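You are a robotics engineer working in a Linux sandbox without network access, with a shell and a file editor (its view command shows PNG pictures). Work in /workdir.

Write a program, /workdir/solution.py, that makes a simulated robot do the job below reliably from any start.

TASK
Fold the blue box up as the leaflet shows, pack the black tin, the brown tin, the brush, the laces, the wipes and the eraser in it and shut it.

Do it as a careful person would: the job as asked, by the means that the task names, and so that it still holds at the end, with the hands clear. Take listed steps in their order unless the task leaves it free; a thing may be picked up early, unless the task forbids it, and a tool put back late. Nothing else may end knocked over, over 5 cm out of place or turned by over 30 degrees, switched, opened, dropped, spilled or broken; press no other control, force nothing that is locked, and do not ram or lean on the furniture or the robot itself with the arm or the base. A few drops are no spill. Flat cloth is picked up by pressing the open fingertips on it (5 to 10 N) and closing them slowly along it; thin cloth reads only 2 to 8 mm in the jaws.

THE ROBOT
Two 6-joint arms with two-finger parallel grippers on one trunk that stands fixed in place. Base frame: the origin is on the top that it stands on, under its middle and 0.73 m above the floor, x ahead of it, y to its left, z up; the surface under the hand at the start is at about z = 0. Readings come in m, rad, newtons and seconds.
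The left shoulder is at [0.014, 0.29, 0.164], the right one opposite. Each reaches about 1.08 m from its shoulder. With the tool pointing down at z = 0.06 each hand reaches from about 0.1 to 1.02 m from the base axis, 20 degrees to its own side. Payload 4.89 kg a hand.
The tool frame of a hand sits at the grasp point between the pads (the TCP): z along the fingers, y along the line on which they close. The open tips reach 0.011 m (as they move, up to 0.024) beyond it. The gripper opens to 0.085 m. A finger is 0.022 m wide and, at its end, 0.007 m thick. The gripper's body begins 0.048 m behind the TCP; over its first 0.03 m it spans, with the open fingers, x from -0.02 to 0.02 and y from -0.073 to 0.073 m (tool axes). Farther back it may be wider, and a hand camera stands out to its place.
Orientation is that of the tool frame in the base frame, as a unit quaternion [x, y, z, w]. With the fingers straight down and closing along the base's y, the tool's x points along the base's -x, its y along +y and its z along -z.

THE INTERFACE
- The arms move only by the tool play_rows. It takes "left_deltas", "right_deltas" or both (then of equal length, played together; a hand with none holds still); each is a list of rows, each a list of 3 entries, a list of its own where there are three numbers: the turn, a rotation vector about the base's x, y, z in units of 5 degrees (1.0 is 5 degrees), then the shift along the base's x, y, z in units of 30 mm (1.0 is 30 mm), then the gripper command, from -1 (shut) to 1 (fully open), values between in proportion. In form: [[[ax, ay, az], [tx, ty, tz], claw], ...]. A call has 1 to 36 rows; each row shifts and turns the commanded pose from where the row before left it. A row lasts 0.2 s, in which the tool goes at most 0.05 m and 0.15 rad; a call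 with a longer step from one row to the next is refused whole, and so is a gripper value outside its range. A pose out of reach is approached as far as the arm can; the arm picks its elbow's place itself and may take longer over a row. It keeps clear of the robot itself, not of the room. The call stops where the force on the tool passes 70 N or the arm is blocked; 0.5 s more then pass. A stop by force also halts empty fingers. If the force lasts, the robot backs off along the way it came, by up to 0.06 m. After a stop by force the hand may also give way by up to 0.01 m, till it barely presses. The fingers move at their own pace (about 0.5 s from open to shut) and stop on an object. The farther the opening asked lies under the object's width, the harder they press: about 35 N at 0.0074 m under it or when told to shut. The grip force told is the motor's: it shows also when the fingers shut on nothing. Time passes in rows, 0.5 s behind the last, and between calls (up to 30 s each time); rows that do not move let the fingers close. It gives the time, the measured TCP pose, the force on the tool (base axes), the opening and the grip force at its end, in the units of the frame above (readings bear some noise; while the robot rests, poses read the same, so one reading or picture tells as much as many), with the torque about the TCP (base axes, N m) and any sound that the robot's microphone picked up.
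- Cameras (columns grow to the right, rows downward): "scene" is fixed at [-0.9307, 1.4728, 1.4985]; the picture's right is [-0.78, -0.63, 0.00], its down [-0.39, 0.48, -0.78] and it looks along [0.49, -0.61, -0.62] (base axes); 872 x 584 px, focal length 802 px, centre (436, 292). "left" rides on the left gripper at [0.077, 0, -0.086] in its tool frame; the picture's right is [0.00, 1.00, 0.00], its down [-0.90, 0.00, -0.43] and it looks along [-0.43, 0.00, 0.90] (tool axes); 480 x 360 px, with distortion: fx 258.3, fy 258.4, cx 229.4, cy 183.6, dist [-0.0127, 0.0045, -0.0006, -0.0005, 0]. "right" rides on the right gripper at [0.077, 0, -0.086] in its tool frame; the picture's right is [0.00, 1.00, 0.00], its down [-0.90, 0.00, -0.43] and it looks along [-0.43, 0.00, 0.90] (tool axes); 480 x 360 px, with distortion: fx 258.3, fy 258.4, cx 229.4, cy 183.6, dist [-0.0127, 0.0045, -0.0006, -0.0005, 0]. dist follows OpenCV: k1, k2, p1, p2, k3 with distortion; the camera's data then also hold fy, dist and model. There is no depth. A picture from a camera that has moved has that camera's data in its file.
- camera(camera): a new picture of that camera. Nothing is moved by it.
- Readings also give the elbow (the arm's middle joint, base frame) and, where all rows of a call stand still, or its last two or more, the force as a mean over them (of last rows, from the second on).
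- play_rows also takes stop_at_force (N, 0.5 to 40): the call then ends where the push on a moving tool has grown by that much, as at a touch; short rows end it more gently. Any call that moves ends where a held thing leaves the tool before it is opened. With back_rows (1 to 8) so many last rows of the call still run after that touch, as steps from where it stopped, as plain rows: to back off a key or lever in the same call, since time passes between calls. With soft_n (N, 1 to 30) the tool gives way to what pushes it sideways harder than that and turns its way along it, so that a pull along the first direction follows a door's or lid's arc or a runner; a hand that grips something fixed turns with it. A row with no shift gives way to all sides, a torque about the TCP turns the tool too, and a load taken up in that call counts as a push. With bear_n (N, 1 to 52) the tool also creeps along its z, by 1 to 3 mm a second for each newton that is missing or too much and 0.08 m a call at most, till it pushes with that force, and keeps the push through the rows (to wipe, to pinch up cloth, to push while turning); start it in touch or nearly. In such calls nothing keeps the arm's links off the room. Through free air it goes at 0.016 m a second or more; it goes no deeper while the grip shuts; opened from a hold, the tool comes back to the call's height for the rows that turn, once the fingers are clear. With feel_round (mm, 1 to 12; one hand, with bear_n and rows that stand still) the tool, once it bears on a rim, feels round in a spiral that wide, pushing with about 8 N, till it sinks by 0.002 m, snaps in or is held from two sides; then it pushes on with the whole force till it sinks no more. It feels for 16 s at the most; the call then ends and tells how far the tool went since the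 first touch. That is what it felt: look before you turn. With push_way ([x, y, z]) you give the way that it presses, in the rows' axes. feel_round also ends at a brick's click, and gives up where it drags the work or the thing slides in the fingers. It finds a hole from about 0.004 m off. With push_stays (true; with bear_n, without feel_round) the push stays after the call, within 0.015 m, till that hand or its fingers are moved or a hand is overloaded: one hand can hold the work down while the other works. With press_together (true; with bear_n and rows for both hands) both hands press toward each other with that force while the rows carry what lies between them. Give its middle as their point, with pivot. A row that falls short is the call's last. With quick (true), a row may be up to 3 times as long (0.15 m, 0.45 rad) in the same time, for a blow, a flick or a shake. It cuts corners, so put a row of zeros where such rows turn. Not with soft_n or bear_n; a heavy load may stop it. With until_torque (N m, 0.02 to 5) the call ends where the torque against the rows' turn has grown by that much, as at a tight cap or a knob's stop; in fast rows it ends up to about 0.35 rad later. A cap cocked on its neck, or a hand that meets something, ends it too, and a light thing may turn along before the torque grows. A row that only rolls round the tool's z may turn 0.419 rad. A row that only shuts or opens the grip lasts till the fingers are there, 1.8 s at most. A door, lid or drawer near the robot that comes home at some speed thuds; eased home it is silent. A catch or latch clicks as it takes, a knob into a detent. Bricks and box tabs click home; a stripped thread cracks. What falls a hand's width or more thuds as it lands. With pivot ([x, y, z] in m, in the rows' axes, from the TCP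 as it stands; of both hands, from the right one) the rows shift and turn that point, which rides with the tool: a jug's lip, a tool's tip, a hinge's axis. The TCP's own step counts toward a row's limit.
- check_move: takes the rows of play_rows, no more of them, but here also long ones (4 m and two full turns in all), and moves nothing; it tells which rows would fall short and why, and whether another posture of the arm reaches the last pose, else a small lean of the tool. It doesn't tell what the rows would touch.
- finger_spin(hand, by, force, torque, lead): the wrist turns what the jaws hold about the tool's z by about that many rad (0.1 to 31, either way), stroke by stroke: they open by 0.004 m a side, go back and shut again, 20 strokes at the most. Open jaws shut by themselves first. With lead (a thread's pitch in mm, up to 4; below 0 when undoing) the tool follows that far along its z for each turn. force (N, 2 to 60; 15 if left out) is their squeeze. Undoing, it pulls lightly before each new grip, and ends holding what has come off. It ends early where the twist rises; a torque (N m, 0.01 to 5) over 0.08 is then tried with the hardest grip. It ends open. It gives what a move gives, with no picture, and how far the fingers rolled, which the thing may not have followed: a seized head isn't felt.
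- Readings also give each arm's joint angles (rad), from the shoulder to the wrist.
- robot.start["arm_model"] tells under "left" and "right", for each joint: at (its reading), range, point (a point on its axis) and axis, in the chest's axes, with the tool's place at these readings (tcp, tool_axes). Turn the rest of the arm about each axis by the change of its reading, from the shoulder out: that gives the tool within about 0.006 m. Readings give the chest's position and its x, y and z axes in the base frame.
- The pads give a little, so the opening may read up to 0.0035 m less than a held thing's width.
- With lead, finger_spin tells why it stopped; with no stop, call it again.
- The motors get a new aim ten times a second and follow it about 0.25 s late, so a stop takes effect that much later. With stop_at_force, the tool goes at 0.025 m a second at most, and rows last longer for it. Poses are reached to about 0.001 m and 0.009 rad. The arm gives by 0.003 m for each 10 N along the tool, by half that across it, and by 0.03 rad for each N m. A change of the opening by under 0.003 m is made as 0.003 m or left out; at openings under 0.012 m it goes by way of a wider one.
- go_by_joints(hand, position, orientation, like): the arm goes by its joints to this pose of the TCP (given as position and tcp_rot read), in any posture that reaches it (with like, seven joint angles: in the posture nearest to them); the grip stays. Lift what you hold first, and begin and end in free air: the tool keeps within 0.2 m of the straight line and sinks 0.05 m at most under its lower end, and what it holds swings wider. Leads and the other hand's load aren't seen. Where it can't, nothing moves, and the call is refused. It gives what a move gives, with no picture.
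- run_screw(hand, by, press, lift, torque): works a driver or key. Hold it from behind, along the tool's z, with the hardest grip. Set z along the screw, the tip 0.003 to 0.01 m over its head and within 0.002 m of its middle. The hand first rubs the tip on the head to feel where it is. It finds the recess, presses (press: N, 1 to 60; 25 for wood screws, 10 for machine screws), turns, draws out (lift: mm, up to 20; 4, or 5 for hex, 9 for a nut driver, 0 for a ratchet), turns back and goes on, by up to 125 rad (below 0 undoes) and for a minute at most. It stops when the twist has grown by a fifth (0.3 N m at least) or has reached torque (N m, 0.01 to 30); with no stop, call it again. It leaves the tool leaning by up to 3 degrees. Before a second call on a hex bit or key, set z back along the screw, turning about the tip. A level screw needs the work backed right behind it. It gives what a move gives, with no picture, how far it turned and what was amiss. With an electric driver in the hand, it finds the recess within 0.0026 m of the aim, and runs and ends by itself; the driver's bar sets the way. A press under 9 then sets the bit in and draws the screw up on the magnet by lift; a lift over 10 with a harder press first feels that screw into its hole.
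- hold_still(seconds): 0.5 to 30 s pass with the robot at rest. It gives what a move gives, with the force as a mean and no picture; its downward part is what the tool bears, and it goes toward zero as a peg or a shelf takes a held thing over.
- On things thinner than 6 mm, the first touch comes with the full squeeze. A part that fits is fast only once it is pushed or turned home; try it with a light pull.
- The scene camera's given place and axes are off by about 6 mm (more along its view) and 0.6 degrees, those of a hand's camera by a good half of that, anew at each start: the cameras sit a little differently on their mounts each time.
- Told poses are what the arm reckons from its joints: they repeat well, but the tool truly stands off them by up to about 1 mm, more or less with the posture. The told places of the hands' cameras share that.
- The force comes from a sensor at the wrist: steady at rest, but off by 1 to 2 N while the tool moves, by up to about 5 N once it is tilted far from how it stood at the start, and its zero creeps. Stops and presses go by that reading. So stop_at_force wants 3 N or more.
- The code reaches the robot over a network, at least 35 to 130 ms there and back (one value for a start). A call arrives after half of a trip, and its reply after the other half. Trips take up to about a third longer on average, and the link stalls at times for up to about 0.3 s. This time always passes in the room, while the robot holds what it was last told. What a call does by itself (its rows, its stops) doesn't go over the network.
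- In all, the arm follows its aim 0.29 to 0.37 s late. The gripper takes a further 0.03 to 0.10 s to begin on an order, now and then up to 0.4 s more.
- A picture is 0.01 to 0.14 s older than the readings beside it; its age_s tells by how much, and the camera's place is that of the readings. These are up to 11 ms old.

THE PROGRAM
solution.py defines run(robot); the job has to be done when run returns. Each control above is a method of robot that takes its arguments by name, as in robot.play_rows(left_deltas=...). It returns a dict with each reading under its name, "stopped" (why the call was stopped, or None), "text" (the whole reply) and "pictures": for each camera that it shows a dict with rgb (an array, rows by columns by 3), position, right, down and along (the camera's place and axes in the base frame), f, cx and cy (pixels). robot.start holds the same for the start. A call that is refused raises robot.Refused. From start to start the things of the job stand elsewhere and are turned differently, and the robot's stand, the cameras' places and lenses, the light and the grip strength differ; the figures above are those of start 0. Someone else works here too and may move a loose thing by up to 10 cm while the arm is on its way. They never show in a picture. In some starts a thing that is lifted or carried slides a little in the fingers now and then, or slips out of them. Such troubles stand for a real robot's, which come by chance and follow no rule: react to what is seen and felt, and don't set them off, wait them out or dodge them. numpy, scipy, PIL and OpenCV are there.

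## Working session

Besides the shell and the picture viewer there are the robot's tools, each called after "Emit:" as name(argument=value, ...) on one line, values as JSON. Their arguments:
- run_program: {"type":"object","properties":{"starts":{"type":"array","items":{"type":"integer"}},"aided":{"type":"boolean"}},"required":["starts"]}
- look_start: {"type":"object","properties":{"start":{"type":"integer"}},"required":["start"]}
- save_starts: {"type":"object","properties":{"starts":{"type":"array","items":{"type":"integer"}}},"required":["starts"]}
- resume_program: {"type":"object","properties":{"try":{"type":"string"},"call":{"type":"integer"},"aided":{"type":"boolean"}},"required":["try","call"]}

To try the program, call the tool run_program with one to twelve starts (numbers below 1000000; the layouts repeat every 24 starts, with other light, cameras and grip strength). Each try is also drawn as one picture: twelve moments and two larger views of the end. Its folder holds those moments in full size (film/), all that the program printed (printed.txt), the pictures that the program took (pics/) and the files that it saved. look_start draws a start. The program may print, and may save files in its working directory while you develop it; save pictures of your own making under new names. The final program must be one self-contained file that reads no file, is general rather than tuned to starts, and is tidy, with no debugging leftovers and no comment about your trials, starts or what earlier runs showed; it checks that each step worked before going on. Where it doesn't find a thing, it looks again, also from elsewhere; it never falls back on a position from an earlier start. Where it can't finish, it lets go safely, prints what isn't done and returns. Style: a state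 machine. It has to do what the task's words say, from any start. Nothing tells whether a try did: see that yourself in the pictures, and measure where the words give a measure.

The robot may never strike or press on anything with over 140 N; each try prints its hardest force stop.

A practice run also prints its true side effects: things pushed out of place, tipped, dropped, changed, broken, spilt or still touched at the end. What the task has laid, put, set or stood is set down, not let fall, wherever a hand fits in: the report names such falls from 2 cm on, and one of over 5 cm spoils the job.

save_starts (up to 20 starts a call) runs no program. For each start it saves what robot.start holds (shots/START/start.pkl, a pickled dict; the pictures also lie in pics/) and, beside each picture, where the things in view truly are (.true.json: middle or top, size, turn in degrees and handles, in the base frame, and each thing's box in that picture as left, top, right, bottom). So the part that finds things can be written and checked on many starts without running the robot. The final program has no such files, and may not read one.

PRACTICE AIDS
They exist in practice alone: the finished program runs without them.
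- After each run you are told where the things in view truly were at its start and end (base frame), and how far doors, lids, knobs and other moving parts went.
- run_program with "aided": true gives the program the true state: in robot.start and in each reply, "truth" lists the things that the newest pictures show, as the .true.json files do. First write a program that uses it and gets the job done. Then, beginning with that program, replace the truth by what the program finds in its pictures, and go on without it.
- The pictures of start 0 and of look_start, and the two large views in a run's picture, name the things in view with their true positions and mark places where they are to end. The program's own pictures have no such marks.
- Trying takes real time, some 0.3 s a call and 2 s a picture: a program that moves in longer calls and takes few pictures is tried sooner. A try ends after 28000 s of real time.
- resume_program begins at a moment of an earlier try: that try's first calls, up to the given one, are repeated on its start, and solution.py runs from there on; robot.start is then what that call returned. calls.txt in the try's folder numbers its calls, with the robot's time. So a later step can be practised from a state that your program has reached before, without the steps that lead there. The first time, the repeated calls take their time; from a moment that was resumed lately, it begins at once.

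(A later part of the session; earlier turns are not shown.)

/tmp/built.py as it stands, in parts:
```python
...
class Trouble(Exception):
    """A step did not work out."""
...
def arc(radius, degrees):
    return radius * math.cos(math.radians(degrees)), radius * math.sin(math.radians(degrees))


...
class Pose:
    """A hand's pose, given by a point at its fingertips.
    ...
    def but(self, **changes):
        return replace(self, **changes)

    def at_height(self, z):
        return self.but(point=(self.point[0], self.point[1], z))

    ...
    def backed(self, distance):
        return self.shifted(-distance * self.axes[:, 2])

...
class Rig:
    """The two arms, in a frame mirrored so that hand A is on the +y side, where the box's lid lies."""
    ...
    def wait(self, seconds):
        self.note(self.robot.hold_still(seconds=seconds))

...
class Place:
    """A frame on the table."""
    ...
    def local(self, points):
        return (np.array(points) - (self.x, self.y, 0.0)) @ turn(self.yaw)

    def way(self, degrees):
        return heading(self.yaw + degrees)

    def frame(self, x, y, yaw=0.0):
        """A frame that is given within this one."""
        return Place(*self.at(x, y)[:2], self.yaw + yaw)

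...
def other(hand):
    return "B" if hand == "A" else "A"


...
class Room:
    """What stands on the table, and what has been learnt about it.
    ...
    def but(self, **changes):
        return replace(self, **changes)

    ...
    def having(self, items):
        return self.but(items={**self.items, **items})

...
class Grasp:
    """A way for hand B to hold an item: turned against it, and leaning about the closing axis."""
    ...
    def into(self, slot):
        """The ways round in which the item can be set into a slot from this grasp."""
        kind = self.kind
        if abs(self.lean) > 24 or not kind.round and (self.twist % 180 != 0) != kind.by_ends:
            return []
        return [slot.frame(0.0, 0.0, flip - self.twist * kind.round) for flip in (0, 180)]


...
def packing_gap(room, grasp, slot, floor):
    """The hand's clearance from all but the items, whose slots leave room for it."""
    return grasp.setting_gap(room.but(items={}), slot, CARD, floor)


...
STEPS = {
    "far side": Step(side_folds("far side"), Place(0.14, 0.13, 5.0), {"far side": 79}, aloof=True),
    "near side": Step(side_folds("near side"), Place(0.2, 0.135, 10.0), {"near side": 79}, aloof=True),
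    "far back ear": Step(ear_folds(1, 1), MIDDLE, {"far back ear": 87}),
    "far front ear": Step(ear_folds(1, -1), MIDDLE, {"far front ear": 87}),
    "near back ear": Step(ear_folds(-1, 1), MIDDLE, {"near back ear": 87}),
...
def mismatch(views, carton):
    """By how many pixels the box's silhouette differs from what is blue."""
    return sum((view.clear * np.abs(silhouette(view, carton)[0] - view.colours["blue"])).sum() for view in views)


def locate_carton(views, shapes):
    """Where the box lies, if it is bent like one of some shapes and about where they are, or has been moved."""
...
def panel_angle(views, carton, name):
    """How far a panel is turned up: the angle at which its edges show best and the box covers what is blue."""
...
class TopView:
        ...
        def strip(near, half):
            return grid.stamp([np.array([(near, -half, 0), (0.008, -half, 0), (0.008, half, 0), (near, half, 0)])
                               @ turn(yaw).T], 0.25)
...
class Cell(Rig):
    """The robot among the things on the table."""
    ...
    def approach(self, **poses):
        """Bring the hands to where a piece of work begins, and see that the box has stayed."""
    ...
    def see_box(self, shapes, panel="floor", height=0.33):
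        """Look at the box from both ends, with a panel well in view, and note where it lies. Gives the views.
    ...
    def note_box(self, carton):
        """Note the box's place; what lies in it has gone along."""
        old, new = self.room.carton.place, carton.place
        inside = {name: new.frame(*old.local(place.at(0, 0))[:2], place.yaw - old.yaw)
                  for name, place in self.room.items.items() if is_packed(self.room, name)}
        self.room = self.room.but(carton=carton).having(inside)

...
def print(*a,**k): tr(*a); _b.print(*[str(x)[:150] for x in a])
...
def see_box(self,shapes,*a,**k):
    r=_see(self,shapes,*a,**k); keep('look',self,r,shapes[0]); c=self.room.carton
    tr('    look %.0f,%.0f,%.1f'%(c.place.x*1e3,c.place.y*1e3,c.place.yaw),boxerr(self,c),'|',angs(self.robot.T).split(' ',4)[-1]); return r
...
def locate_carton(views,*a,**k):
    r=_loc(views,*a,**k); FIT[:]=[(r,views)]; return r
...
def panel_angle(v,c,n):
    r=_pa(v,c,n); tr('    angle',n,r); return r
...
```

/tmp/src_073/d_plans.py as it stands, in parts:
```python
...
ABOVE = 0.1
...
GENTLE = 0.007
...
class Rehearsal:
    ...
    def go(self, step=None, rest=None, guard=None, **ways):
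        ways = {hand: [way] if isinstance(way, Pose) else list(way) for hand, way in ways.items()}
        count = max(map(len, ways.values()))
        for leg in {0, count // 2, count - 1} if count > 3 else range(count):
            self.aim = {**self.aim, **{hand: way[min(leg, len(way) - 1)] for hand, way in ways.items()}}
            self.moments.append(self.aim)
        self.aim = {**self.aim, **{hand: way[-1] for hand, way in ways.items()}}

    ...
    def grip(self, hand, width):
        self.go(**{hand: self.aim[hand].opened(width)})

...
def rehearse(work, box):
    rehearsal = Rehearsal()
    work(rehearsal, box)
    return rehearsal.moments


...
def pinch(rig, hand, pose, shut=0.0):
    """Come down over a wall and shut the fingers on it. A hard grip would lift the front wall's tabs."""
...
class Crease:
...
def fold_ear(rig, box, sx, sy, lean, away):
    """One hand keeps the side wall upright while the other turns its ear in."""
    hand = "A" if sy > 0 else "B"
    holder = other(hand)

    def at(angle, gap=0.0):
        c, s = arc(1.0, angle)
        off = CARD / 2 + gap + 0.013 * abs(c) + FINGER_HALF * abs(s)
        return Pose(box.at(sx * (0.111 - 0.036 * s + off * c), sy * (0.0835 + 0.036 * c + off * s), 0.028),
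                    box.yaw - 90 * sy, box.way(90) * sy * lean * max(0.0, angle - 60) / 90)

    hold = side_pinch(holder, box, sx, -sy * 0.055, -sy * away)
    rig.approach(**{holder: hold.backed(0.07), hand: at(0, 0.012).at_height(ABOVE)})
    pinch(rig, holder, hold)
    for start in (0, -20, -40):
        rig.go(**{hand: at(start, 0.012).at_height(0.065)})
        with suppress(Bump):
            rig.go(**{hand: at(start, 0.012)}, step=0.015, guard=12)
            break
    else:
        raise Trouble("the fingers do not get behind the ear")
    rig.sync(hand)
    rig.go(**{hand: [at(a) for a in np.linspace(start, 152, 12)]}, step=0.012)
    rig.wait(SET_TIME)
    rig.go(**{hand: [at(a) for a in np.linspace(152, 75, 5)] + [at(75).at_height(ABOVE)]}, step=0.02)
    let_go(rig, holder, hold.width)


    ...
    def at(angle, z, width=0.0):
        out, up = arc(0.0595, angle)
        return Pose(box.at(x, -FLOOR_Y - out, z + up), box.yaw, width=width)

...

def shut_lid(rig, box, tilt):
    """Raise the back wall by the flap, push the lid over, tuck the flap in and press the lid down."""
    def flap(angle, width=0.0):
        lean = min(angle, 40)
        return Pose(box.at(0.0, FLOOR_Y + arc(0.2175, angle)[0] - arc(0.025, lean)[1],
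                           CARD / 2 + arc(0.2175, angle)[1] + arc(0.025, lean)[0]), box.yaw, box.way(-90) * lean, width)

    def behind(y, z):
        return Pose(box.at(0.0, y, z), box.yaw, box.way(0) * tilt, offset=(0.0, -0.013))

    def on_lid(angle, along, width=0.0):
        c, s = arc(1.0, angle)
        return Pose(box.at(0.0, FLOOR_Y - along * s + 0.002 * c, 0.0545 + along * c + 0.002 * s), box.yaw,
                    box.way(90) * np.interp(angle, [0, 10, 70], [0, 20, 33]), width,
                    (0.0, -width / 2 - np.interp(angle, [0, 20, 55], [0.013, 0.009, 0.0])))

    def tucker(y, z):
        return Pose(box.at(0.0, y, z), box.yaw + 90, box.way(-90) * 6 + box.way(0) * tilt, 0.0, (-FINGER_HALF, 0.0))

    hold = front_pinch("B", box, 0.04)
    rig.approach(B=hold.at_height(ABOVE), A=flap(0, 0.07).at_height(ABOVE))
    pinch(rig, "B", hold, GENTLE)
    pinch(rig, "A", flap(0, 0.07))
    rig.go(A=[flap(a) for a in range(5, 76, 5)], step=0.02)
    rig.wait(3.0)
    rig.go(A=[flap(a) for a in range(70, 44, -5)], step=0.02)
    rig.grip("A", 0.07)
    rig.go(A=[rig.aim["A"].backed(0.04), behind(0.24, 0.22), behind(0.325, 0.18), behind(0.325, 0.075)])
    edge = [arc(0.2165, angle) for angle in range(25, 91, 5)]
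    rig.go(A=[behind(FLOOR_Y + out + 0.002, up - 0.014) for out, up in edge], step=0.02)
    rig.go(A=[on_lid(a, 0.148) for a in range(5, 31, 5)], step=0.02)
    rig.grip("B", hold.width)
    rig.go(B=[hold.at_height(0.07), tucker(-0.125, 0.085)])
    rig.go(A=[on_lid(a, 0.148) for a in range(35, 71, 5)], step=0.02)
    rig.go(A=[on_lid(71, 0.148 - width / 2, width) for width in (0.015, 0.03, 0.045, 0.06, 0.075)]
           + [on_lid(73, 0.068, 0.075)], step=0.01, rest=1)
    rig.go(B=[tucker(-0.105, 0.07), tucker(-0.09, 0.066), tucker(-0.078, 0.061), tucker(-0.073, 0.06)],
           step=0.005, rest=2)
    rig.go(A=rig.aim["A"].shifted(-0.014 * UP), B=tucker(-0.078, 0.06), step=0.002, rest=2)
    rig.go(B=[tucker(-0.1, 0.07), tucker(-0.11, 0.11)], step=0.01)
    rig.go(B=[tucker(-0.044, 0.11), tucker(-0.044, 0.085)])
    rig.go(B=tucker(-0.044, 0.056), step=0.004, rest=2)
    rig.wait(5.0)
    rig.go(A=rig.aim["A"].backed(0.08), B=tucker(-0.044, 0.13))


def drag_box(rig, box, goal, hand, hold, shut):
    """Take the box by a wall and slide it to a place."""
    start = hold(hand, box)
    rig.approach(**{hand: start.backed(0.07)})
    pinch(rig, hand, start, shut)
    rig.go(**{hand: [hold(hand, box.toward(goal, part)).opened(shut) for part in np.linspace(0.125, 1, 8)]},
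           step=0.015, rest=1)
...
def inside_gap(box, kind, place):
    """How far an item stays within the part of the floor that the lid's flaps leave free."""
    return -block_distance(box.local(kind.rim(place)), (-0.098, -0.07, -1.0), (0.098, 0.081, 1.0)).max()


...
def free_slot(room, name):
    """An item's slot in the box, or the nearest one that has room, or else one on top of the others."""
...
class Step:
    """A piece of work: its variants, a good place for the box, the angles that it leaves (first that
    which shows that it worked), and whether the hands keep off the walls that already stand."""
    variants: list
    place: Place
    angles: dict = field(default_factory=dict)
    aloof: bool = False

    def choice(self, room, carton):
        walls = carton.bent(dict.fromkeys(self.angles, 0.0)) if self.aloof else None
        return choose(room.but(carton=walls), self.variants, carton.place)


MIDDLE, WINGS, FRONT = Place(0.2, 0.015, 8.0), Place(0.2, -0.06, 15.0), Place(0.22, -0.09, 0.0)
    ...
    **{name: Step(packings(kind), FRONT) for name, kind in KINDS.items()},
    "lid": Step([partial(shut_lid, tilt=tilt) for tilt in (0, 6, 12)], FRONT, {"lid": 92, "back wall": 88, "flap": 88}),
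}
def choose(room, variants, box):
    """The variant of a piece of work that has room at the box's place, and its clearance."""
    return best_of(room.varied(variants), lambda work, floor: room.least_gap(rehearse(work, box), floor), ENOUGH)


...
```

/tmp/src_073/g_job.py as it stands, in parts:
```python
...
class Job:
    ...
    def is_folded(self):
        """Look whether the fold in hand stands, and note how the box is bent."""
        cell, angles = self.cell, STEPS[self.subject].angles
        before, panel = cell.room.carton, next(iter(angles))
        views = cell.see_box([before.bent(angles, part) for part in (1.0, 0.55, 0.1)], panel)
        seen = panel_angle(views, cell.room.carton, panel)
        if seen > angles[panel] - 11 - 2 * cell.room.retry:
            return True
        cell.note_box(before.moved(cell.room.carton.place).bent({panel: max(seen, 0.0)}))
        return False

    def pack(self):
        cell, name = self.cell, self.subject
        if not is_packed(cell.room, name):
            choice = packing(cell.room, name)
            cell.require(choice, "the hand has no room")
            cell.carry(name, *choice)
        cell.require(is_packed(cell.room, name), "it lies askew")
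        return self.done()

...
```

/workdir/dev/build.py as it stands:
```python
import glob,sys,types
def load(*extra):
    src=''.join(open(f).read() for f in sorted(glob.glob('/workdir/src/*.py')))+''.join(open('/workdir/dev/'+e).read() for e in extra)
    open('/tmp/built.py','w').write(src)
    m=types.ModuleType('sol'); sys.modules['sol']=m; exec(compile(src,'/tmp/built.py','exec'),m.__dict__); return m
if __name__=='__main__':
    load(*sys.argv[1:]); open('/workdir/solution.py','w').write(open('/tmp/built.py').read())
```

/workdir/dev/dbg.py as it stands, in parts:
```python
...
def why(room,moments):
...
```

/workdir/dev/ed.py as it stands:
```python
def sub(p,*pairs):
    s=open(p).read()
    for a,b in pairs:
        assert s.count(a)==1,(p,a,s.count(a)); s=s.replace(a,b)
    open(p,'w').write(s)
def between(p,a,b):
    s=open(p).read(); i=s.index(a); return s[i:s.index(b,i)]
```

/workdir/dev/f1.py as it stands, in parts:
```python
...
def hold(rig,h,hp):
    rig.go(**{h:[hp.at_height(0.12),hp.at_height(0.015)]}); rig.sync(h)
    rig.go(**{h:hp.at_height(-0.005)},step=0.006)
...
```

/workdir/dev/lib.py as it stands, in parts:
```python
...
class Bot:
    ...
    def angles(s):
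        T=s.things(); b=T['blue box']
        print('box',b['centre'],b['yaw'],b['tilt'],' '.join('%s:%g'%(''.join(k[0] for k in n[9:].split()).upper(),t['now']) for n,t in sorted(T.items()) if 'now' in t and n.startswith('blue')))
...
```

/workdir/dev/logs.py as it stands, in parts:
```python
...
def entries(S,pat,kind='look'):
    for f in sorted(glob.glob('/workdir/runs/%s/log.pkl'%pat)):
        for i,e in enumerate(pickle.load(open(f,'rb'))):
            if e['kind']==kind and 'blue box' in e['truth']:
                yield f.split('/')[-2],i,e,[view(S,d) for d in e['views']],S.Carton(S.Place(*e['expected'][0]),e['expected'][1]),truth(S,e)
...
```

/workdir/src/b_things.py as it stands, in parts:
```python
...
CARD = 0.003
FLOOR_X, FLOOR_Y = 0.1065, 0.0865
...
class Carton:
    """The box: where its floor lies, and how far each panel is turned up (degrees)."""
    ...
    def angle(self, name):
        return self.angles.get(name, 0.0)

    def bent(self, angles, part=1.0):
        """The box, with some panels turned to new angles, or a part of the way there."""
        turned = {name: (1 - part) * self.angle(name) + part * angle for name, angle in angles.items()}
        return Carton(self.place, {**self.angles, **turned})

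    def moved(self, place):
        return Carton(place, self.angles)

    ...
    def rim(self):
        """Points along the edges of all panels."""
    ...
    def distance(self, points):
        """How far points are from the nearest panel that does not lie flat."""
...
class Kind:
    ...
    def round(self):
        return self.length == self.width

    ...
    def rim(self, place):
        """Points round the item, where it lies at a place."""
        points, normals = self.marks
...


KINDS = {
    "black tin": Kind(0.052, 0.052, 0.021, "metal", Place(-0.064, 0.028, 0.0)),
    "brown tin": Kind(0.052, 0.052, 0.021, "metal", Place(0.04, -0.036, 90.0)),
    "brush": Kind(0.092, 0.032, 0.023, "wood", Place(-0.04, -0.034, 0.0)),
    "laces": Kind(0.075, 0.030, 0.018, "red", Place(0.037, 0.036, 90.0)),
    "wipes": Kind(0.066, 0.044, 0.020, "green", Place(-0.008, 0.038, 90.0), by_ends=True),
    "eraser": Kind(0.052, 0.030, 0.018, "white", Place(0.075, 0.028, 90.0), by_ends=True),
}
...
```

```bash
cd /workdir && for d in runs/07[23]_start*; do echo $d $(grep -A16 "fold lid" $d/trace.txt | grep -E "shut_lid (16|6) A.*l40" | sed -E 's/.*F\(([^)]*)\) w[0-9.]+/F(\1)/' | tr '\n' '|') ; done; grep -A40 "fold lid" runs/073_start41/trace.txt | cut -c1-200
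```

```text
runs/072_start0 F(-2 1 -2) LID:11 FLAP:51 box 219 -89 5 |F(-1 -2 -3) WT:91 LID:4 FLAP:82 box 219 -90 2 |
runs/072_start1 F(-1 1 -2) LID:11 FLAP:50 box 220 -89 5 |F(-1 -0 -2) LID:5 FLAP:81 box 220 -90 2 |
runs/072_start11 F(-2 3 -1) LID:11 FLAP:50 box 220 -90 5 |F(-1 1 -1) LID:4 FLAP:81 box 220 -90 2 |
runs/072_start12
runs/072_start13 F(-2 1 0) LID:11 FLAP:50 box 219 -89 5 |F(-2 -1 0) LID:4 FLAP:81 box 218 -90 2 |
runs/072_start14 F(1 1 0) WT:92 LID:11 FLAP:51 box 220 -89 5 |F(1 -1 1) LID:4 FLAP:81 box 220 -90 2 |
runs/072_start16 F(4 -2 -2) LID:11 FLAP:51 box 219 -90 5 |F(4 -5 -3) WT:92 LID:4 FLAP:81 box 219 -90 2 |
runs/072_start18 F(0 0 -4) WT:89 LID:11 FLAP:50 box 220 -88 5 |F(1 -2 -3) LID:4 FLAP:81 box 220 -88 2 |
runs/072_start21 F(0 -1 -1) LID:11 FLAP:51 box 219 -89 5 |F(-0 -4 -2) IW:91 WT:90 LID:4 FLAP:82 box 220 -89 2 |
runs/072_start5 F(1 2 -1) LID:11 FLAP:51 box 218 -90 4 |F(2 -1 -1) WT:92 LID:4 FLAP:81 box 218 -90 2 |
runs/072_start7 F(-1 1 -2) LID:11 FLAP:50 box 220 -90 4 |F(-1 -1 -3) LID:5 FLAP:81 box 220 -90 2 |
runs/072_start8 F(-1 -0 -1) WT:88 LID:11 FLAP:51 box 219 -89 5 |F(-2 -3 -1) IW:93 LID:4 FLAP:82 box 219 -89 2 |
runs/073_start12 F(0 -0 -3) WT:92 LID:11 FLAP:51 box 218 -90 5 |F(1 -2 -3) LID:4 FLAP:82 box 218 -90 3 |
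runs/073_start24 F(1 3 -3) LID:11 FLAP:51 box 220 -90 5 |F(1 0 -3) LID:4 FLAP:81 box 220 -90 2 |
runs/073_start26 F(1 -0 -3) RS:89 FW:90 LID:63 FLAP:40 box 220 -84 16 |F(2 -3 -3) IW:93 WT:87 LID:38 FLAP:75 box 220 -87 7 |
runs/073_start30 F(2 2 -3) LID:11 FLAP:51 box 219 -89 4 |F(1 -0 -3) LID:4 FLAP:81 box 219 -89 2 |
runs/073_start33 F(-1 2 -4) WT:92 LID:11 FLAP:51 box 219 -89 5 |F(-0 -0 -3) IW:89 LID:4 FLAP:82 box 219 -89 2 |
runs/073_start38 F(0 2 -3) WT:92 IW:88 LID:11 FLAP:51 box 219 -90 5 |F(1 -1 -3) LID:4 FLAP:81 box 219 -90 2 |
runs/073_start39 F(1 2 -1) RS:89 WT:90 LID:11 FLAP:51 box 219 -89 4 |F(1 -0 -1) LID:4 FLAP:82 box 219 -89 2 |
runs/073_start41 F(-0 -1 -1) WT:91 LID:11 FLAP:51 box 220 -90 4 |F(0 -4 -2) LID:4 FLAP:81 |
runs/073_start43 F(-1 1 -2) WT:91 LID:11 FLAP:51 box 220 -90 5 |F(-0 -2 0) LID:4 FLAP:82 box 220 -90 2 |
runs/073_start44 F(1 1 -1) LID:11 FLAP:51 box 219 -89 4 |F(1 -2 -1) LID:4 FLAP:81 box 219 -90 2 |
runs/073_start46 F(-1 2 -4) LID:11 FLAP:50 box 220 -89 4 |F(-1 -1 -4) LID:4 FLAP:81 box 220 -89 2 |
runs/073_start47 F(1 1 -1) LID:11 FLAP:51 box 219 -89 4 |F(1 -2 -0) WT:92 LID:4 FLAP:81 box 219 -89 2 |
[637 t1140] fold lid
   639 travel 18 A(220 213 100.0 y-0 l0 w70) d(-0.9 0.1 0.4) F(1 -1 1) w69.9 
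   641 travel 26 B(258 -174 100.0 y-0 l0 w30) d(1.1 1.0 -0.1) F(1 0 -0) w29.6 
    glance apart 1.2
   644 pinch 1 B(258 -174 75.0 y-0 l0 w30) d(-0.3 0.0 0.4) F(0 0 1) w29.6 
   645 pinch 3 B(258 -174 35.0 y-0 l0 w30) d(-0.1 -0.5 -0.3) F(0 0 1) w29.6 
   646 pinch 3 B(258 -174 34.6 y-0 l0 w7) d(-0.1 -0.3 -0.2) F(0 0 1) w9.7 IW:89 
   647 pinch 1 A(220 213 66.5 y-0 l0 w70) d(0.1 -0.2 -0.7) F(1 0 1) w69.9 
   648 pinch 3 A(220 213 26.5 y-0 l0 w70) d(-0.4 0.4 0.0) F(1 -0 2) w69.9 
   649 pinch 3 A(220 213 18.9 y-0 l0 w0) d(0.6 -0.7 0.8) F(-0 -1 2) w3.2 FLAP:89 
   650 shut_lid 16 A(219 36 230.7 y-0 l40 w0) d(0.5 0.8 -0.6) F(-0 -1 -1) w3.2 WT:91 LID:11 FLAP:51 box 220 -90 4 
   651 shut_lid  
   652 shut_lid 6 A(220 133 174.4 y-0 l40 w0) d(0.3 0.0 0.1) F(0 -4 -2) w3.2 LID:4 FLAP:81 
   653 shut_lid 3 A(220 129 180.3 y-0 l40 w70) d(0.2 0.3 -0.0) F(-1 -2 0) w69.9 LID:-1 FLAP:58 box 220 -91 2 
   654 shut_lid 13 A(220 234 75.0 y-0 l6 w0) d(-0.5 0.0 -0.1) F(1 0 1) w0.0 
   655 shut_lid 16 A(219 -2 202.5 y-0 l6 w0) d(0.1 0.7 0.2) F(-0 1 1) w0.0 IW:90 LID:9 
   656 shut_lid 8 A(218 -77 183.7 y-0 l24 w0) d(0.7 0.6 0.1) F(1 2 2) w0.0 LID:28 
   657 shut_lid 3 B(258 -174 35.0 y-0 l0 w30) d(-0.2 -0.5 -0.2) F(1 0 0) w30.0 WT:89 
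   658 shut_lid 14 B(218 -216 85.0 y90 l8 w0) d(0.5 -0.0 -0.6) F(1 0 0) w0.0 
   659 shut_lid 8 A(218 -143 107.0 y-0 l33 w0) d(0.1 0.4 0.5) F(1 1 3) w0.0 LID:69 box 220 -97 2 
   660 shut_lid 16 A(218 -69 76.3 y-0 l33 w75) d(-0.1 1.6 1.0) F(1 1 5) w77.1 RBE:89 BW:87 LBE:89 LID:74 
   661 shut_lid 16 A*(218 -69 76.3 y-0 l33 w75) d(0.1 2.4 2.5) F(0 4 9) w78.1 B(218 -164 60.0 y90 l8 w0) d(-0.3 -0.3 -1.0) F(1 -3 0) w0.0 BW:86 FLAP:104 
   662 shut_lid 9 A(218 -69 62.3 y-0 l33 w75) d(0.3 1.0 4.7) F(-0 1 13) w79.2 B(218 -169 60.0 y90 l8 w0) d(0.3 -0.7 -1.1) F(0 -4 -0) w0.0 LID:84 FLAP:96 
   663 shut_lid 8 A*(218 -69 62.3 y-0 l33 w75) d(0.3 0.5 2.4) F(-0 -0 9) w78.5 B(218 -201 110.0 y90 l8 w0) d(0.1 0.1 -0.7) F(0 0 -1) w0.0 BW:87 LID:87 FLAP:91 
   664 shut_lid 3 A*(218 -69 62.3 y-0 l33 w75) d(0.4 0.6 2.3) F(1 -2 9) w78.5 B(218 -135 85.0 y90 l8 w0) d(-0.4 -0.2 -0.6) F(0 0 0) w0.0 
   665 shut_lid 10 A*(218 -69 62.3 y-0 l33 w75) d(0.8 1.0 3.3) F(0 -1 7) w78.5 B(218 -135 56.0 y90 l8 w0) d(-0.1 -0.1 6.7) F(0 0 1) w0.0 LID:91 FLAP:89 box 220 -95 2 
      ! right joints allow a turn about the tool's z of: [4.014, -1.92] / stopped in row 7 (left hand): the held thing left the tool; the commanded pose is now the measured one
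   666 shut_lid 4 A*(219 -68 65.6 y-0 l33 w75) d(0.1 0.0 0.0) F(0 -1 6) w78.8 B(218 -135 56.0 y90 l8 w0) d(0.0 -0.1 0.5) F(-0 0 2) w0.0 LID:93 FLAP:87 
   667 shut_lid  A*(219 -68 65.6 y-0 l33 w75) d(0.2 0.2 0.0) F(0 -0 7) w78.8 
   668 shut_lid 2 A(219 -24 132.5 y-0 l33 w75) d(0.2 -0.2 -1.1) F(1 0 2) w76.0 B(218 -135 130.0 y90 l8 w0) d(-0.5 -0.4 0.5) F(0 0 -0) w0.0 
   670 travel 8 B(280 -290 200.0 y90 l0 w0) d(-0.1 -0.5 0.2) F(1 1 0) w0.0 RW:92 LW:92 
   672 travel 22 A(219 -22 208.4 y-90 l10 w0) d(0.4 -0.2 -1.2) F(1 -0 1) w0.0 
   675 travel 12 A(270 310 240.0 y-90 l0 w0) d(-0.3 -0.7 -0.3) F(1 -2 1) w0.0 
   677 travel 9 B(218 -70 208.4 y90 l10 w0) d(0.3 1.0 -0.7) F(0 0 1) w0.0 
    look 220,-95,-0.4 err(0.0 -0.1 -0.4) | 0.0 0 BW:87.6 FW:89.5 IW:90.9 LBE:89.5 LFE:89.6 LW:91.6 LS:89.4 LID:93.1 FLAP:86.6 RBE:89.5 RFE:89.6 RW:92.2 RS:89.4 WT:88.3
    angle lid 110.0
[678 t1229] leave lid
   680 travel 9 B(280 -290 200.0 y90 l0 w0) d(-0.4 0.1 1.1) F(1 0 0) w0.0 
The box is folded, packed and shut.
```

```bash
cd /workdir && for d in runs/07[23]_start*; do echo ${d#runs/} $(sed '/fold lid/q' $d/trace.txt | grep "look " | tail -n 1 | sed -E 's/.*\| //' | tr ' ' '\n' | grep -E "^(BW|LBE|RBE|LS|RS|LW|RW|LID)" | tr '\n' ' ') ; done; grep -A24 "fold far back ear" runs/073_start26/trace.txt | cut -c1-210; grep -n "RBE" runs/073_start26/trace.txt | sed -E 's/^([0-9]+: *[0-9a-z]+ [a-z_0-9]+).*(RBE:[0-9.-]+).*/\1 \2/' | tr '\n' ';'
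```

```text
072_start0 LBE:88.1 LW:94 LS:89.4 RBE:84.1 RW:93.6 RS:90.3
072_start1 LBE:85.1 LW:92.7 LS:90.1 RBE:87.4 RW:94.3 RS:89.6
072_start11 LBE:88.6 LW:93 LS:89.6 RBE:84.4 RW:94.4 RS:90.1
072_start12 LBE:-21.3 LS:78.8 RBE:84.5 RS:79.4
072_start13 LBE:86.7 LW:94 LS:89.6 RBE:85.6 RW:94.4 RS:90.2
072_start14 LBE:87.6 LW:93.4 LS:89.6 RBE:84.8 RW:94.5 RS:90
072_start16 LBE:88.9 LW:92.8 LS:89.6 RBE:85.5 RW:94.4 RS:90
072_start18 LBE:88.7 LW:93.4 LS:89.1 RBE:85.4 RW:91.9 RS:90
072_start21 LBE:84.4 LW:94.1 LS:90.1 RBE:87.3 RW:93.2 RS:89.3
072_start5 LBE:86 LW:93.8 LS:89.6 RBE:85.9 RW:94.6 RS:89.6
072_start7 LBE:88.5 LW:94.4 LS:89.6 RBE:85.9 RW:93.5 RS:90
072_start8 LBE:87.3 LW:94.4 LS:89.1 RBE:85.3 RW:94.5 RS:90.1
073_start12 LBE:85.4 LW:93.5 LS:89.6 RBE:85.8 RW:94.4 RS:89.7
073_start24 LBE:89.4 LW:93.9 LS:89.6 RBE:85.8 RW:94.5 RS:90.3
073_start26 LBE:88.4 LW:93.5 LS:89.3 RBE:83.9 RW:94.3 RS:89.5
073_start30 LBE:88.8 LW:92.6 LS:89.6 RBE:84.9 RW:94.2 RS:90.3
073_start33 LBE:88 LW:93.8 LS:89.6 RBE:86.1 RW:94.7 RS:89.8
073_start38 LBE:88.5 LW:93.3 LS:89.6 RBE:85.1 RW:94.3 RS:89.7
073_start39 LBE:87.2 LW:94.9 LS:89.2 RBE:83.7 RW:93.6 RS:89.8
073_start41 LBE:87.9 LW:92.9 LS:89.4 RBE:85.9 RW:93.6 RS:89.6
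073_start43 LBE:89.5 LW:93.2 LS:89.4 RBE:85.4 RW:93.5 RS:90.1
073_start44 LBE:84.7 LW:93.9 LS:89.6 RBE:86.1 RW:94.4 RS:89.6
073_start46 LBE:89 LW:93.8 LS:89.6 RBE:84.3 RW:93.7 RS:90
073_start47 LBE:85.9 LW:94.2 LS:89.6 RBE:84.8 RW:94.1 RS:90.1
[266 t503] fold far back ear
   268 travel 9 B(326 -23 99.3 y98 l8 w40) d(0.0 0.2 0.3) F(-0 -1 1) w40.2 
   270 travel 11 A(319 153 100.0 y-82 l0 w0) d(0.1 -0.1 0.4) F(0 -1 -0) w0.0 
    glance apart 0.5
   273 pinch 1 B(322 -23 69.6 y98 l8 w40) d(-0.0 -0.2 0.3) F(-1 -1 1) w40.2 
   274 pinch 3 B(317 -24 30.0 y98 l8 w40) d(0.4 -0.2 -0.1) F(-0 -0 0) w40.2 
   275 pinch 3 B(316 -24 28.7 y98 l8 w0) d(0.2 -0.2 -0.1) F(-0 -1 1) w2.7 RS:82 
   276 fold_ear 1 A(319 153 65.0 y-82 l0 w0) d(0.3 -0.3 -0.2) F(-0 0 0) w0.0 
   277 fold_ear 3 A(319 153 28.0 y-82 l0 w0) d(-0.1 0.1 -0.3) F(0 -0 -0) w0.0 
   278 fold_ear 12 A(268 85 28.0 y-82 l12 w0) d(0.0 0.5 0.0) F(-1 1 -0) w0.0 RBE:143 
   279 fold_ear  
   280 fold_ear 9 A(264 133 100.0 y-82 l2 w0) d(0.4 0.2 -0.3) F(0 -0 -1) w0.0 RBE:84 
   281 let_go 3 B(317 -24 30.0 y98 l8 w40) d(0.4 -0.2 -0.1) F(-0 -1 1) w40.2 RS:80 
   282 let_go 2 B(322 -23 100.0 y98 l8 w40) d(0.2 0.3 -0.5) F(-0 -0 0) w40.2 
   284 travel 12 B(280 -290 200.0 y90 l0 w40) d(-0.2 -0.1 -0.6) F(0 -0 1) w40.2 
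   286 travel 8 A(190 83 208.4 y-82 l10 w0) d(0.0 0.4 -0.1) F(0 -0 -0) w0.0 
   289 travel 10 A(270 310 240.0 y-90 l0 w0) d(0.3 -0.4 -0.1) F(0 -1 -1) w0.0 
   291 travel 12 B(197 36 208.4 y98 l10 w0) d(0.1 0.3 -0.0) F(-1 -2 -0) w0.0 
    look 200,16,7.7 err(0.1 0.6 -0.3) | 8.0 0 IW:57.5 LS:78.5 RBE:84.3 RFE:-0.6 RS:79.6 WT:1.1
    angle far back ear 86.0
[292 t549] fold far front ear
   294 travel 10 B(352 -84 100.0 y98 l0 w0) d(-0.0 -0.3 0.4) F(-0 -1 1) w0.0 
   296 travel 12 A(312 86 99.3 y-82 l8 w40) d(-0.0 -0.3 0.0) F(0 -0 -0) w40.2 
    glance apart 2.1
   299 pinch 1 A(308 86 69.6 y-82 l8 w40) d(0.2 -0.0 0.1) F(0 0 -0) w40.2 
150:    look 141 RBE:-0.7;165:    look 200 RBE:-0.7;191:    look 200 RBE:-0.6;208:    look 200 RBE:-0.6;218:   278 fold_ear RBE:143;220:   280 fold_ear RBE:84;227:    look 200 RBE:84.3;247:    look 200 RBE:84.3;267:    look 202 RBE:84.2;287:    look 202 RBE:84.1;310:    look 202 RBE:84.1;356:    look 203 RBE:84;371:    look 200 RBE:84;397:    look 200 RBE:84;424:    look 201 RBE:83.9;439:    look 219 RBE:83.9;465:    look 219 RBE:83.9;540:   669 put RBE:83;541:   670 put RBE:78;560:   691 shut_lid RBE:80;577:    look 220 RBE:79.9;
```

```bash
cd /workdir && sed -n 528,545p runs/073_start26/trace.txt | cut -c1-220; grep -hE " (put|take|travel|shut_lid) .*(BE|FE):" runs/07[23]_start*/trace.txt | grep -v shut_lid | cut -c1-200 | head -20; grep -h "angle lid" runs/07[023]_start*/trace.txt | sort | uniq -c
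```

```text
   655 put 3 B(211 -52 12.4 y179 l0 w71) d(-0.2 0.5 1.2) F(1 -2 0) w71.8 
   656 put 4 B(211 -52 87.4 y179 l0 w71) d(-0.4 0.2 0.7) F(0 -2 -1) w71.8 
   657 put 3 B(211 -52 92.4 y179 l0 w85) d(-0.3 0.3 0.8) F(0 -1 -1) w85.0 
    see wipes score 1.88 off(0.8 0.8 0.1) err(-1.1 -0.0 0.6)
[658 t1219] pack eraser
   660 travel 33 B(286 -415 85.7 y-45 l12 w76) d(0.9 -1.2 1.1) F(-0 -1 1) w76.4 
    see eraser score 1.59 off(0.4 -0.7 -0.4) err(0.4 0.4 -0.8)
   663 take 2 B(280 -409 41.7 y-46 l12 w76) d(-0.3 0.6 0.5) F(0 -1 0) w76.4 
   664 take 7 B(275 -404 12.4 y-46 l12 w76) d(0.3 -0.0 -0.9) F(-0 -1 1) w76.4 
   665 take 3 B(274 -403 4.3 y-46 l12 w40) d(0.4 -0.1 -0.5) F(-0 -1 1) w51.9 
   666 take 3 B(274 -403 44.3 y-46 l12 w40) d(0.1 0.3 -0.7) F(0 -1 0) w51.9 
   668 travel 13 B(292 -63 77.3 y-1 l12 w40) d(0.1 0.1 -0.3) F(-0 -1 0) w51.9 
   669 put 14 B(292 -63 7.3 y-1 l12 w40) d(0.3 -0.0 0.5) F(-0 -2 2) w51.9 RBE:83 
   670 put 3 B(293 -63 10.2 y-1 l12 w57) d(0.4 0.1 -0.0) F(-0 -1 2) w56.9 RBE:78 
   671 put 4 B(293 -63 85.2 y-1 l12 w57) d(-0.2 -0.0 -1.1) F(0 -2 -0) w56.9 
   672 put 3 B(294 -63 92.5 y-1 l12 w82) d(-0.3 -0.2 -0.9) F(0 -2 0) w82.7 
    see eraser score 1.67 off(0.7 1.7 -0.0) err(-0.3 1.1 -0.6)
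[673 t1246] fold lid
   270 travel 16 A(190 83 208.4 y-82 l10 w0) d(-0.6 -0.1 0.4) F(0 -1 0) w0.0 LBE:-23 
   669 put 14 B(292 -63 7.3 y-1 l12 w40) d(0.3 -0.0 0.5) F(-0 -2 2) w51.9 RBE:83 
   670 put 3 B(293 -63 10.2 y-1 l12 w57) d(0.4 0.1 -0.0) F(-0 -1 2) w56.9 RBE:78 
     10     angle lid 110.0
     13     angle lid 112.0
      6     angle lid 88.0
```

```bash
cd /workdir && cat > /tmp/x3.py <<'E'
import sys; sys.path.insert(0,'/workdir/dev')
import build,numpy as np
from dataclasses import astuple
S=build.load('dbg.py')
box=S.Place(.22,-.09,0); c=S.Carton(box)
for n,st in S.STEPS.items():
    if n!='lid': c=c.bent(st.angles)
room=S.Room(None,c)
for name,k in S.KINDS.items():
    o=[]
    for lean in (0,12,-12,24,-24):
        g=S.Grasp(k,90*k.by_ends,lean)
        o.append('%d:'%lean+'/'.join('%.1f'%(1e3*S.packing_gap(room,g,w,-1)) for w in g.into(box.frame(*astuple(k.slot)))))
    print(name,*o)
E
python /tmp/x3.py; for d in runs/07[023]_start*; do awk '/ pack /{n=$4$5} / put /&&/ 1[0-9] B/{if($0!~/ l0 /) printf "%s %s %s %s %s; ", n,$4,$5,$7,$8}' $d/trace.txt; done | tr ';' '\n' | awk '{print $1,$4,$5}' | sort | uniq -c
```

```text
black tin 0:10.9/10.9 12:10.4/9.9 -12:1.5/10.4 24:9.1/7.6 -24:1.0/9.1
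brown tin 0:18.0/18.0 12:17.5/17.5 -12:17.5/17.5 24:16.3/14.9 -24:14.9/16.3
brush 0:7.7/7.7 12:6.9/6.9 -12:6.9/6.9 24:4.9/4.9 -24:4.9/4.9
laces 0:28.8/28.8 12:28.6/28.6 -12:28.6/28.6 24:20.9/28.2 -24:17.9/20.9
wipes 0:27.9/27.9 12:23.4/27.9 -12:27.9/23.4 24:13.5/28.1 -24:21.9/6.9
eraser 0:8.5/8.5 12:8.2/7.6 -12:7.6/8.2 24:7.4/4.4 -24:4.4/7.4
      1   
      1 blacktin y-0 l12
      1 blacktin y-0 l24
      1 blacktin y-1 l12
      2 browntin y89 l12
      6 browntin y90 l12
      1 brush y-0 l12
      1 brush y-0 l24
      1 brush y-1 l12
      2 brush y0 l12
      1 brush y179 l24
      4 brush y180 l12
      1 eraser y-0 l12
      2 eraser y-1 l12
      2 eraser y180 l12
      3 eraser y180 l24
      2 laces y-90 l12
      1 laces y-91 l24
      1 laces y89 l12
      1 laces y89 l24
      3 laces y90 l12
      2 laces y90 l24
      1 wipes y0 l24
      1 wipes y180 l12
      1 wipes y180 l24
```

```bash
cd /workdir
python - <<'E'
import sys; sys.path.insert(0,'dev')
from ed import *
P='src/d_plans.py'
sub(P,('''    hand = "A" if sy > 0 else "B"
    holder = other(hand)
''','''    hand, top = ("A", 157) if sy > 0 else ("B", 152)
    holder = other(hand)
'''),
('np.linspace(start, 152, 12)','np.linspace(start, top, 12)'),('np.linspace(152, 75, 5)','np.linspace(top, 75, 5)'))
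old=between(P,'def shut_lid(','    def behind(y, z):')
sub(P,(old,'''def raise_back_wall(rig, box):
    """Push the back ears in, on which the wall would catch, and lift the wall by the lid's flap."""
    def at_ear(x, y, z):
        return Pose(box.at(x, y, z), box.yaw, offset=(0.0, -0.013))

    def flap(angle, width=0.0):
        lean = min(angle, 40)
        return Pose(box.at(0.0, FLOOR_Y + arc(0.2175, angle)[0] - arc(0.025, lean)[1],
                           CARD / 2 + arc(0.2175, angle)[1] + arc(0.025, lean)[0]), box.yaw, box.way(-90) * lean, width)

    for x in (0.066, -0.066):
        rig.go(A=[at_ear(x, 0.115, 0.08), at_ear(x, 0.115, 0.035)])
        rig.go(A=[at_ear(x, 0.076, 0.035), at_ear(x, 0.1, 0.035), at_ear(x, 0.1, 0.08)], step=0.008)
    rig.go(A=[at_ear(0.0, 0.12, 0.15), flap(0, 0.07).at_height(0.15)])
    pinch(rig, "A", flap(0, 0.07))
    rig.go(A=[flap(a) for a in range(5, 76, 5)], step=0.02)
    rig.wait(3.0)
    rig.go(A=[flap(a) for a in range(70, 44, -5)], step=0.02)
    rig.grip("A", 0.07)
    rig.go(A=rig.aim["A"].backed(0.04))


def shut_lid(rig, box, tilt, raised, short):
    """Push the lid over, tuck the flap in and press the lid down. A lid that is bent is short of its full reach."""
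'''))
old=between(P,'    rig.approach(B=hold.at_height(ABOVE), A=flap','    rig.go(B=[tucker(-0.105')
sub(P,(old,'''    along = 0.148 - short
    rig.approach(B=hold.at_height(ABOVE), A=behind(0.24, 0.26) if raised else behind(0.115, ABOVE))
    pinch(rig, "B", hold, GENTLE)
    if not raised:
        raise_back_wall(rig, box)
    rig.go(A=[behind(0.24, 0.22), behind(0.325, 0.18), behind(0.325, 0.075)])
    edge = [arc(0.2165 - short, angle) for angle in range(25, 91, 5)]
    rig.go(A=[behind(FLOOR_Y + out + 0.002, up - 0.014) for out, up in edge], step=0.02)
    rig.go(A=[on_lid(a, along) for a in range(5, 31, 5)], step=0.02)
    rig.grip("B", hold.width)
    rig.go(B=[hold.at_height(0.07), tucker(-0.125, 0.085)])
    rig.go(A=[on_lid(a, along) for a in range(35, 71, 5)], step=0.02)
    rig.go(A=[on_lid(71, along - width / 2, width) for width in (0.015, 0.03, 0.045, 0.06, 0.075)]
           + [on_lid(73, 0.068, 0.075)], step=0.01, rest=1)
'''),
('''    rig.go(A=rig.aim["A"].backed(0.08), B=tucker(-0.044, 0.13))

''','''    rig.go(A=rig.aim["A"].backed(0.08), B=tucker(-0.044, 0.13))


def lid_works(carton):
    """The ways to shut the lid, from where it stands."""
    raised, short = carton.angle("back wall") > 25, 0.03 * (carton.angle("lid") > 30)
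    return [partial(shut_lid, tilt=tilt, raised=raised, short=short) for tilt in (0, 6, 12)]

'''),
('''    """A piece of work: its variants, a good place for the box, the angles that it leaves (first that
    which shows that it worked), and whether the hands keep off the walls that already stand."""
    variants: list
''','''    """A piece of work: its variants (or what gives them for a box), a good place for the box, the angles that
    it leaves (first that which shows that it worked), and whether the hands keep off the walls that stand."""
    variants: object
'''),
('''        return choose(room.but(carton=walls), self.variants, carton.place)''',
'''        variants = self.variants(carton) if callable(self.variants) else self.variants
        return choose(room.but(carton=walls), variants, carton.place)'''),
('Step([partial(shut_lid, tilt=tilt) for tilt in (0, 6, 12)], FRONT','Step(lid_works, FRONT'))
sub('src/b_things.py',('Place(0.04, -0.036, 90.0)','Place(0.04, -0.039, 90.0)'),('Place(0.075, 0.028, 90.0)','Place(0.075, 0.024, 90.0)'))
sub('src/g_job.py',(between('src/g_job.py','        views = cell.see_box([before.bent','    def pack(self):'),
'''        shapes = [before.bent(angles, part) for part in (1.0, 0.55, 0.1)]
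        views = cell.see_box(shapes, panel)
        shape = min((shape.moved(cell.room.carton.place) for shape in shapes), key=partial(mismatch, views))
        seen = panel_angle(views, shape, panel)
        if seen > angles[panel] - 11 - 2 * min(cell.room.retry, 2):
            return True
        cell.note_box(shape.bent({panel: max(seen, 0.0)}))
        return False

'''))
E
cat dev/logs.py dev/resume.py; cat > /tmp/x4.py <<'E'
import sys; sys.path.insert(0,'/workdir/dev')
import build,numpy as np
from dataclasses import astuple
S=build.load('dbg.py')
box=S.Place(.22,-.09,0); c=S.Carton(box)
for n,st in S.STEPS.items():
    if n!='lid': c=c.bent(st.angles)
room=S.Room(None,c)
for name,k in S.KINDS.items():
    s=S.free_slot(room.having({name:S.Place(.4,-.4,0)}),name); print(name,np.round(box.local(s.at(0,0))[:2],4),astuple(k.slot))
    reach=(k.length if k.by_ends else k.width)/2+.014; hand=s.frame(0,0,90*k.by_ends)
    f=[hand.at(x,y,.01) for x in(-.011,0,.011) for y in(-reach,reach)]
    print('   ',S.inside_gap(box,k,s),room.but(carton=None).distance(np.r_[k.rim(s),f]).min())
    room=room.having({name:s})
for a in ({}, {'back wall':50},{'back wall':50,'lid':50}):
    cc=c.bent(a); w,g=S.STEPS['lid'].choice(S.Room(S.Place(.338,.26,5),cc),cc); print(w.keywords,g,S.why(S.Room(S.Place(.338,.26,5)),S.rehearse(w,box)))
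E
python /tmp/x4.py
```

```text
import pickle,glob,numpy as np,cv2
NAMES={'far side':'S','near side':'S'}
def view(S,d):
    v=S.View.__new__(S.View); v.__dict__.update(d); v.rgb=np.float32(d['rgb']); v.clear=np.float32(d['clear']); v.mount=d['mount'].copy(); return v
def truth(S,e):
    T=e['truth']; m=-1. if e['mirrored'] else 1.; b=T['blue box']
    place=S.Place(b['centre'][0],b['centre'][1]*m,S.wrap(b['yaw'] if m>0 else 180-b['yaw']))
    far,near=('left','right') if e['mirrored'] else ('right','left')
    A={}
    for n in S.PANELS:
        k='blue box '+n.replace('far',far).replace('near',near).replace('wing','lid wing').replace('flap','lid flap')
        if k in T and 'now' in T[k]: A[n]=T[k]['now']
    return S.Carton(place,A)
def entries(S,pat,kind='look'):
    for f in sorted(glob.glob('/workdir/runs/%s/log.pkl'%pat)):
        for i,e in enumerate(pickle.load(open(f,'rb'))):
            if e['kind']==kind and 'blue box' in e['truth']:
                yield f.split('/')[-2],i,e,[view(S,d) for d in e['views']],S.Carton(S.Place(*e['expected'][0]),e['expected'][1]),truth(S,e)
def draw(S,v,c,col=(255,255,0),k=1):
    im=cv2.resize(np.uint8(v.rgb),None,fx=k,fy=k,interpolation=cv2.INTER_CUBIC)
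    if c:
        for n in S.PANELS: cv2.polylines(im,[np.int32(((v.project(c.corners(n))+.5)*k-.5)*16)],1,col,1,cv2.LINE_AA,4)
    return im[...,::-1]
def sheet(ims,cols,path='/tmp/a.jpg'):
    ims=list(ims)
    while len(ims)%cols: ims.append(ims[0]*0)
    cv2.imwrite(path,np.vstack([np.hstack(ims[i:i+cols]) for i in range(0,len(ims),cols)]),[1,92])
import sys,glob,pickle,numpy as np
# usage: resume.py RUN CALL [STOP_AFTER] -> dev/cfg.py
run='/workdir/runs/'+sys.argv[1]; D=pickle.load(open(run+'/saved.pkl','rb'))
if len(sys.argv)<3: print({n:d['left'][:1] for n,d in D.items()}); sys.exit()
def pl(x):
    if isinstance(x,dict): return {k:pl(v) for k,v in x.items()}
    if isinstance(x,(list,tuple,np.ndarray)): return [pl(v) for v in x]
    return x.item() if isinstance(x,np.generic) else x
open('/workdir/dev/cfg.py','w').write('RESUME=(%s,%r)\nSTOP_AFTER=%r\n'%(sys.argv[2],pl(D[int(sys.argv[2])]),sys.argv[3] if len(sys.argv)>3 else None))
black tin [-0.064  0.028] (-0.064, 0.028, 0.0)
    0.008000000000000007 1.0
brown tin [ 0.04  -0.039] (0.04, -0.039, 90.0)
    0.0050000000000000044 0.05904116650187721
brush [-0.04  -0.034] (-0.04, -0.034, 0.0)
    0.01200000000000001 0.008000588230205694
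laces [0.037 0.036] (0.037, 0.036, 90.0)
    0.007500000000000007 0.011513330963805395
wipes [-0.008  0.038] (-0.008, 0.038, 90.0)
    0.009999999999999995 0.007999999999999997
eraser [0.075 0.024] (0.075, 0.024, 90.0)
    0.008000000000000007 0.0072415402771892935
{'tilt': 6, 'raised': False, 'short': 0.0} 0.01837230991366743 (0.0184, 'AB', '(41, 21)', 20, 55)
{'tilt': 6, 'raised': True, 'short': 0.0} 0.02170523486312986 (0.0217, 'AB', '(18, 9)', 18, 32)
{'tilt': 6, 'raised': True, 'short': 0.03} 0.02601394483321018 (0.026, 'A', 'reach', 5, 32)
```

```bash
cd /workdir && grep -n "def lid_works\|def raise_back_wall" src/d_plans.py && cat > /tmp/x5.py <<'E'
import sys; sys.path.insert(0,'/workdir/dev')
import build,logs,numpy as np
from functools import partial
S=build.load('dbg.py')
last={}; out={}
for run,i,e,views,exp,true in logs.entries(S,sys.argv[1]):
    before=last.get(run); last[run]=exp; name=e['subject']
    if not before or name not in('inner wall','front wall','tabs','lid') or before.angles==exp.angles: continue
    angles=S.STEPS[name].angles; panel=next(iter(angles)); before=before.moved(exp.place)
    shapes=[before.bent(angles,p) for p in (1.,.55,.1)]
    place=S.locate_carton(views,shapes); mm=[S.mismatch(views,s.moved(place)) for s in shapes]
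    k=int(np.argmin(mm)); seen=S.panel_angle(views,shapes[k].moved(place),panel)
    out.setdefault(name,[]).append('%s k%d %.0f/%.0f(%.0f)'%(run[-3:].strip('rt'),k,seen,true.angle(panel),(sorted(mm)[1]-min(mm))))
for n,v in out.items(): print(n,'; '.join(v))
E
(OMP_NUM_THREADS=1 timeout 550 python /tmp/x5.py '073_*' > /tmp/o1.txt 2>&1 &); OMP_NUM_THREADS=1 timeout 550 python /tmp/x5.py '072_*'; sleep 5; cat /tmp/o1.txt
```

```text
305:def raise_back_wall(rig, box):
366:def lid_works(carton):
inner wall 0 k0 58/59(2528); 1 k0 58/56(2597); 11 k0 58/57(2699); 13 k0 58/59(2605); 14 k0 58/55(2720); 16 k0 58/59(2632); 18 k0 58/56(2752); 21 k0 58/58(2719); 5 k0 58/58(2657); 7 k0 58/56(2631); 8 k0 58/58(2664)
front wall 0 k0 52/51(5013); 1 k0 52/50(5251); 11 k0 52/51(5321); 13 k0 52/52(5479); 14 k0 52/50(5398); 16 k0 52/51(5206); 18 k0 52/50(5544); 21 k0 52/51(5537); 5 k0 52/51(5279); 7 k0 52/50(5460); 8 k0 52/51(5197)
tabs 0 k0 90/90(5330); 1 k0 90/90(5616); 11 k0 90/90(5550); 13 k0 90/90(5578); 14 k0 92/90(5754); 16 k0 90/90(5385); 18 k0 90/90(5570); 21 k0 90/90(5739); 5 k0 90/90(5543); 7 k0 90/90(5687); 8 k0 90/90(5643)
lid 0 k0 112/93(30713); 1 k0 112/93(31880); 11 k0 88/93(31529); 13 k0 88/93(31710); 14 k0 112/93(32636); 16 k0 110/93(31534); 18 k0 110/93(31176); 21 k0 112/93(31343); 5 k0 112/93(31797); 7 k0 88/93(32129); 8 k0 110/93(30559)
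inner wall 12 k0 58/58(2681); 24 k0 58/56(2673); 30 k0 58/57(2653); 33 k0 58/56(2944); 38 k0 58/56(2465); 39 k0 58/58(2725); 41 k0 58/55(2713); 44 k0 58/58(2834); 46 k0 58/58(2852); 47 k0 58/58(2665)
front wall 12 k0 52/51(5365); 24 k0 52/50(5353); 26 k0 52/51(5709); 30 k0 52/50(5279); 33 k0 50/50(4090); 38 k0 52/51(4956); 39 k0 52/51(5402); 41 k0 52/51(5180); 43 k0 52/50(5555); 44 k0 52/50(5776); 46 k0 52/50(5653); 47 k0 52/51(5251)
tabs 12 k0 90/90(5508); 24 k0 90/90(5631); 26 k0 90/90(5688); 30 k0 90/90(5594); 33 k0 90/90(6037); 38 k0 90/90(5444); 39 k0 90/90(5655); 41 k0 90/90(5539); 43 k0 90/90(5544); 44 k0 90/90(5764); 46 k0 90/90(5910); 47 k0 90/90(5614)
lid 12 k0 112/93(32879); 24 k0 110/93(31357); 26 k2 -2/22(27665); 30 k0 112/93(31670); 33 k0 110/93(31503); 38 k0 88/93(30531); 39 k0 112/93(31937); 41 k0 110/93(33000); 43 k0 110/93(31142); 44 k0 110/93(31067); 46 k0 112/93(30156); 47 k0 112/93(31061)
```

```bash
cd /workdir && python dev/resume.py 073_start26 && python dev/resume.py 073_start26 673 && cat > dev/x1.py <<'E'

_rbw=raise_back_wall
def raise_back_wall(rig,box):
    if isinstance(rig,Rehearsal): return _rbw(rig,box)
    n=rig.room.retry
    if n==0:
        go=rig.go
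        def g(**k):
            w=k.get('A')
            if isinstance(w,list) and abs(w[0].point[2]-0.035)<1e-6 and len(w)==3: k['A']=w[-1:]
            return go(**k)
        rig.go=g
        try: _rbw(rig,box)
        finally: del rig.go
    else: _rbw(rig,box)
    if n==1: raise Trouble('sabotage after raise')
_go=Rig.go
def go(self,**k):
    w=k.get('B')
    if self.room.retry==2 and isinstance(w,list) and len(w)==4 and k.get('step')==0.005: raise Trouble('sabotage before tuck')
    return _go(self,**k)
Cell.go=go
E
python dev/build.py dbg.py log.py cfg.py x1.py
```

```text
{30: ['inner wall'], 45: ['inner wall'], 60: ['inner wall'], 75: ['inner wall'], 90: ['inner wall'], 105: ['inner wall'], 137: ['far side'], 156: ['far side'], 192: ['near side'], 211: ['near side'], 243: ['far back ear'], 266: ['far back ear'], 292: ['far front ear'], 318: ['near back ear'], 344: ['near front ear'], 370: ['front wall'], 398: ['tabs'], 449: ['far wing'], 468: ['far wing'], 500: ['near wing'], 532: ['flap'], 551: ['flap'], 583: ['black tin'], 598: ['brown tin'], 613: ['brush'], 628: ['laces'], 643: ['wipes'], 658: ['eraser'], 673: ['lid'], 713: []}
```

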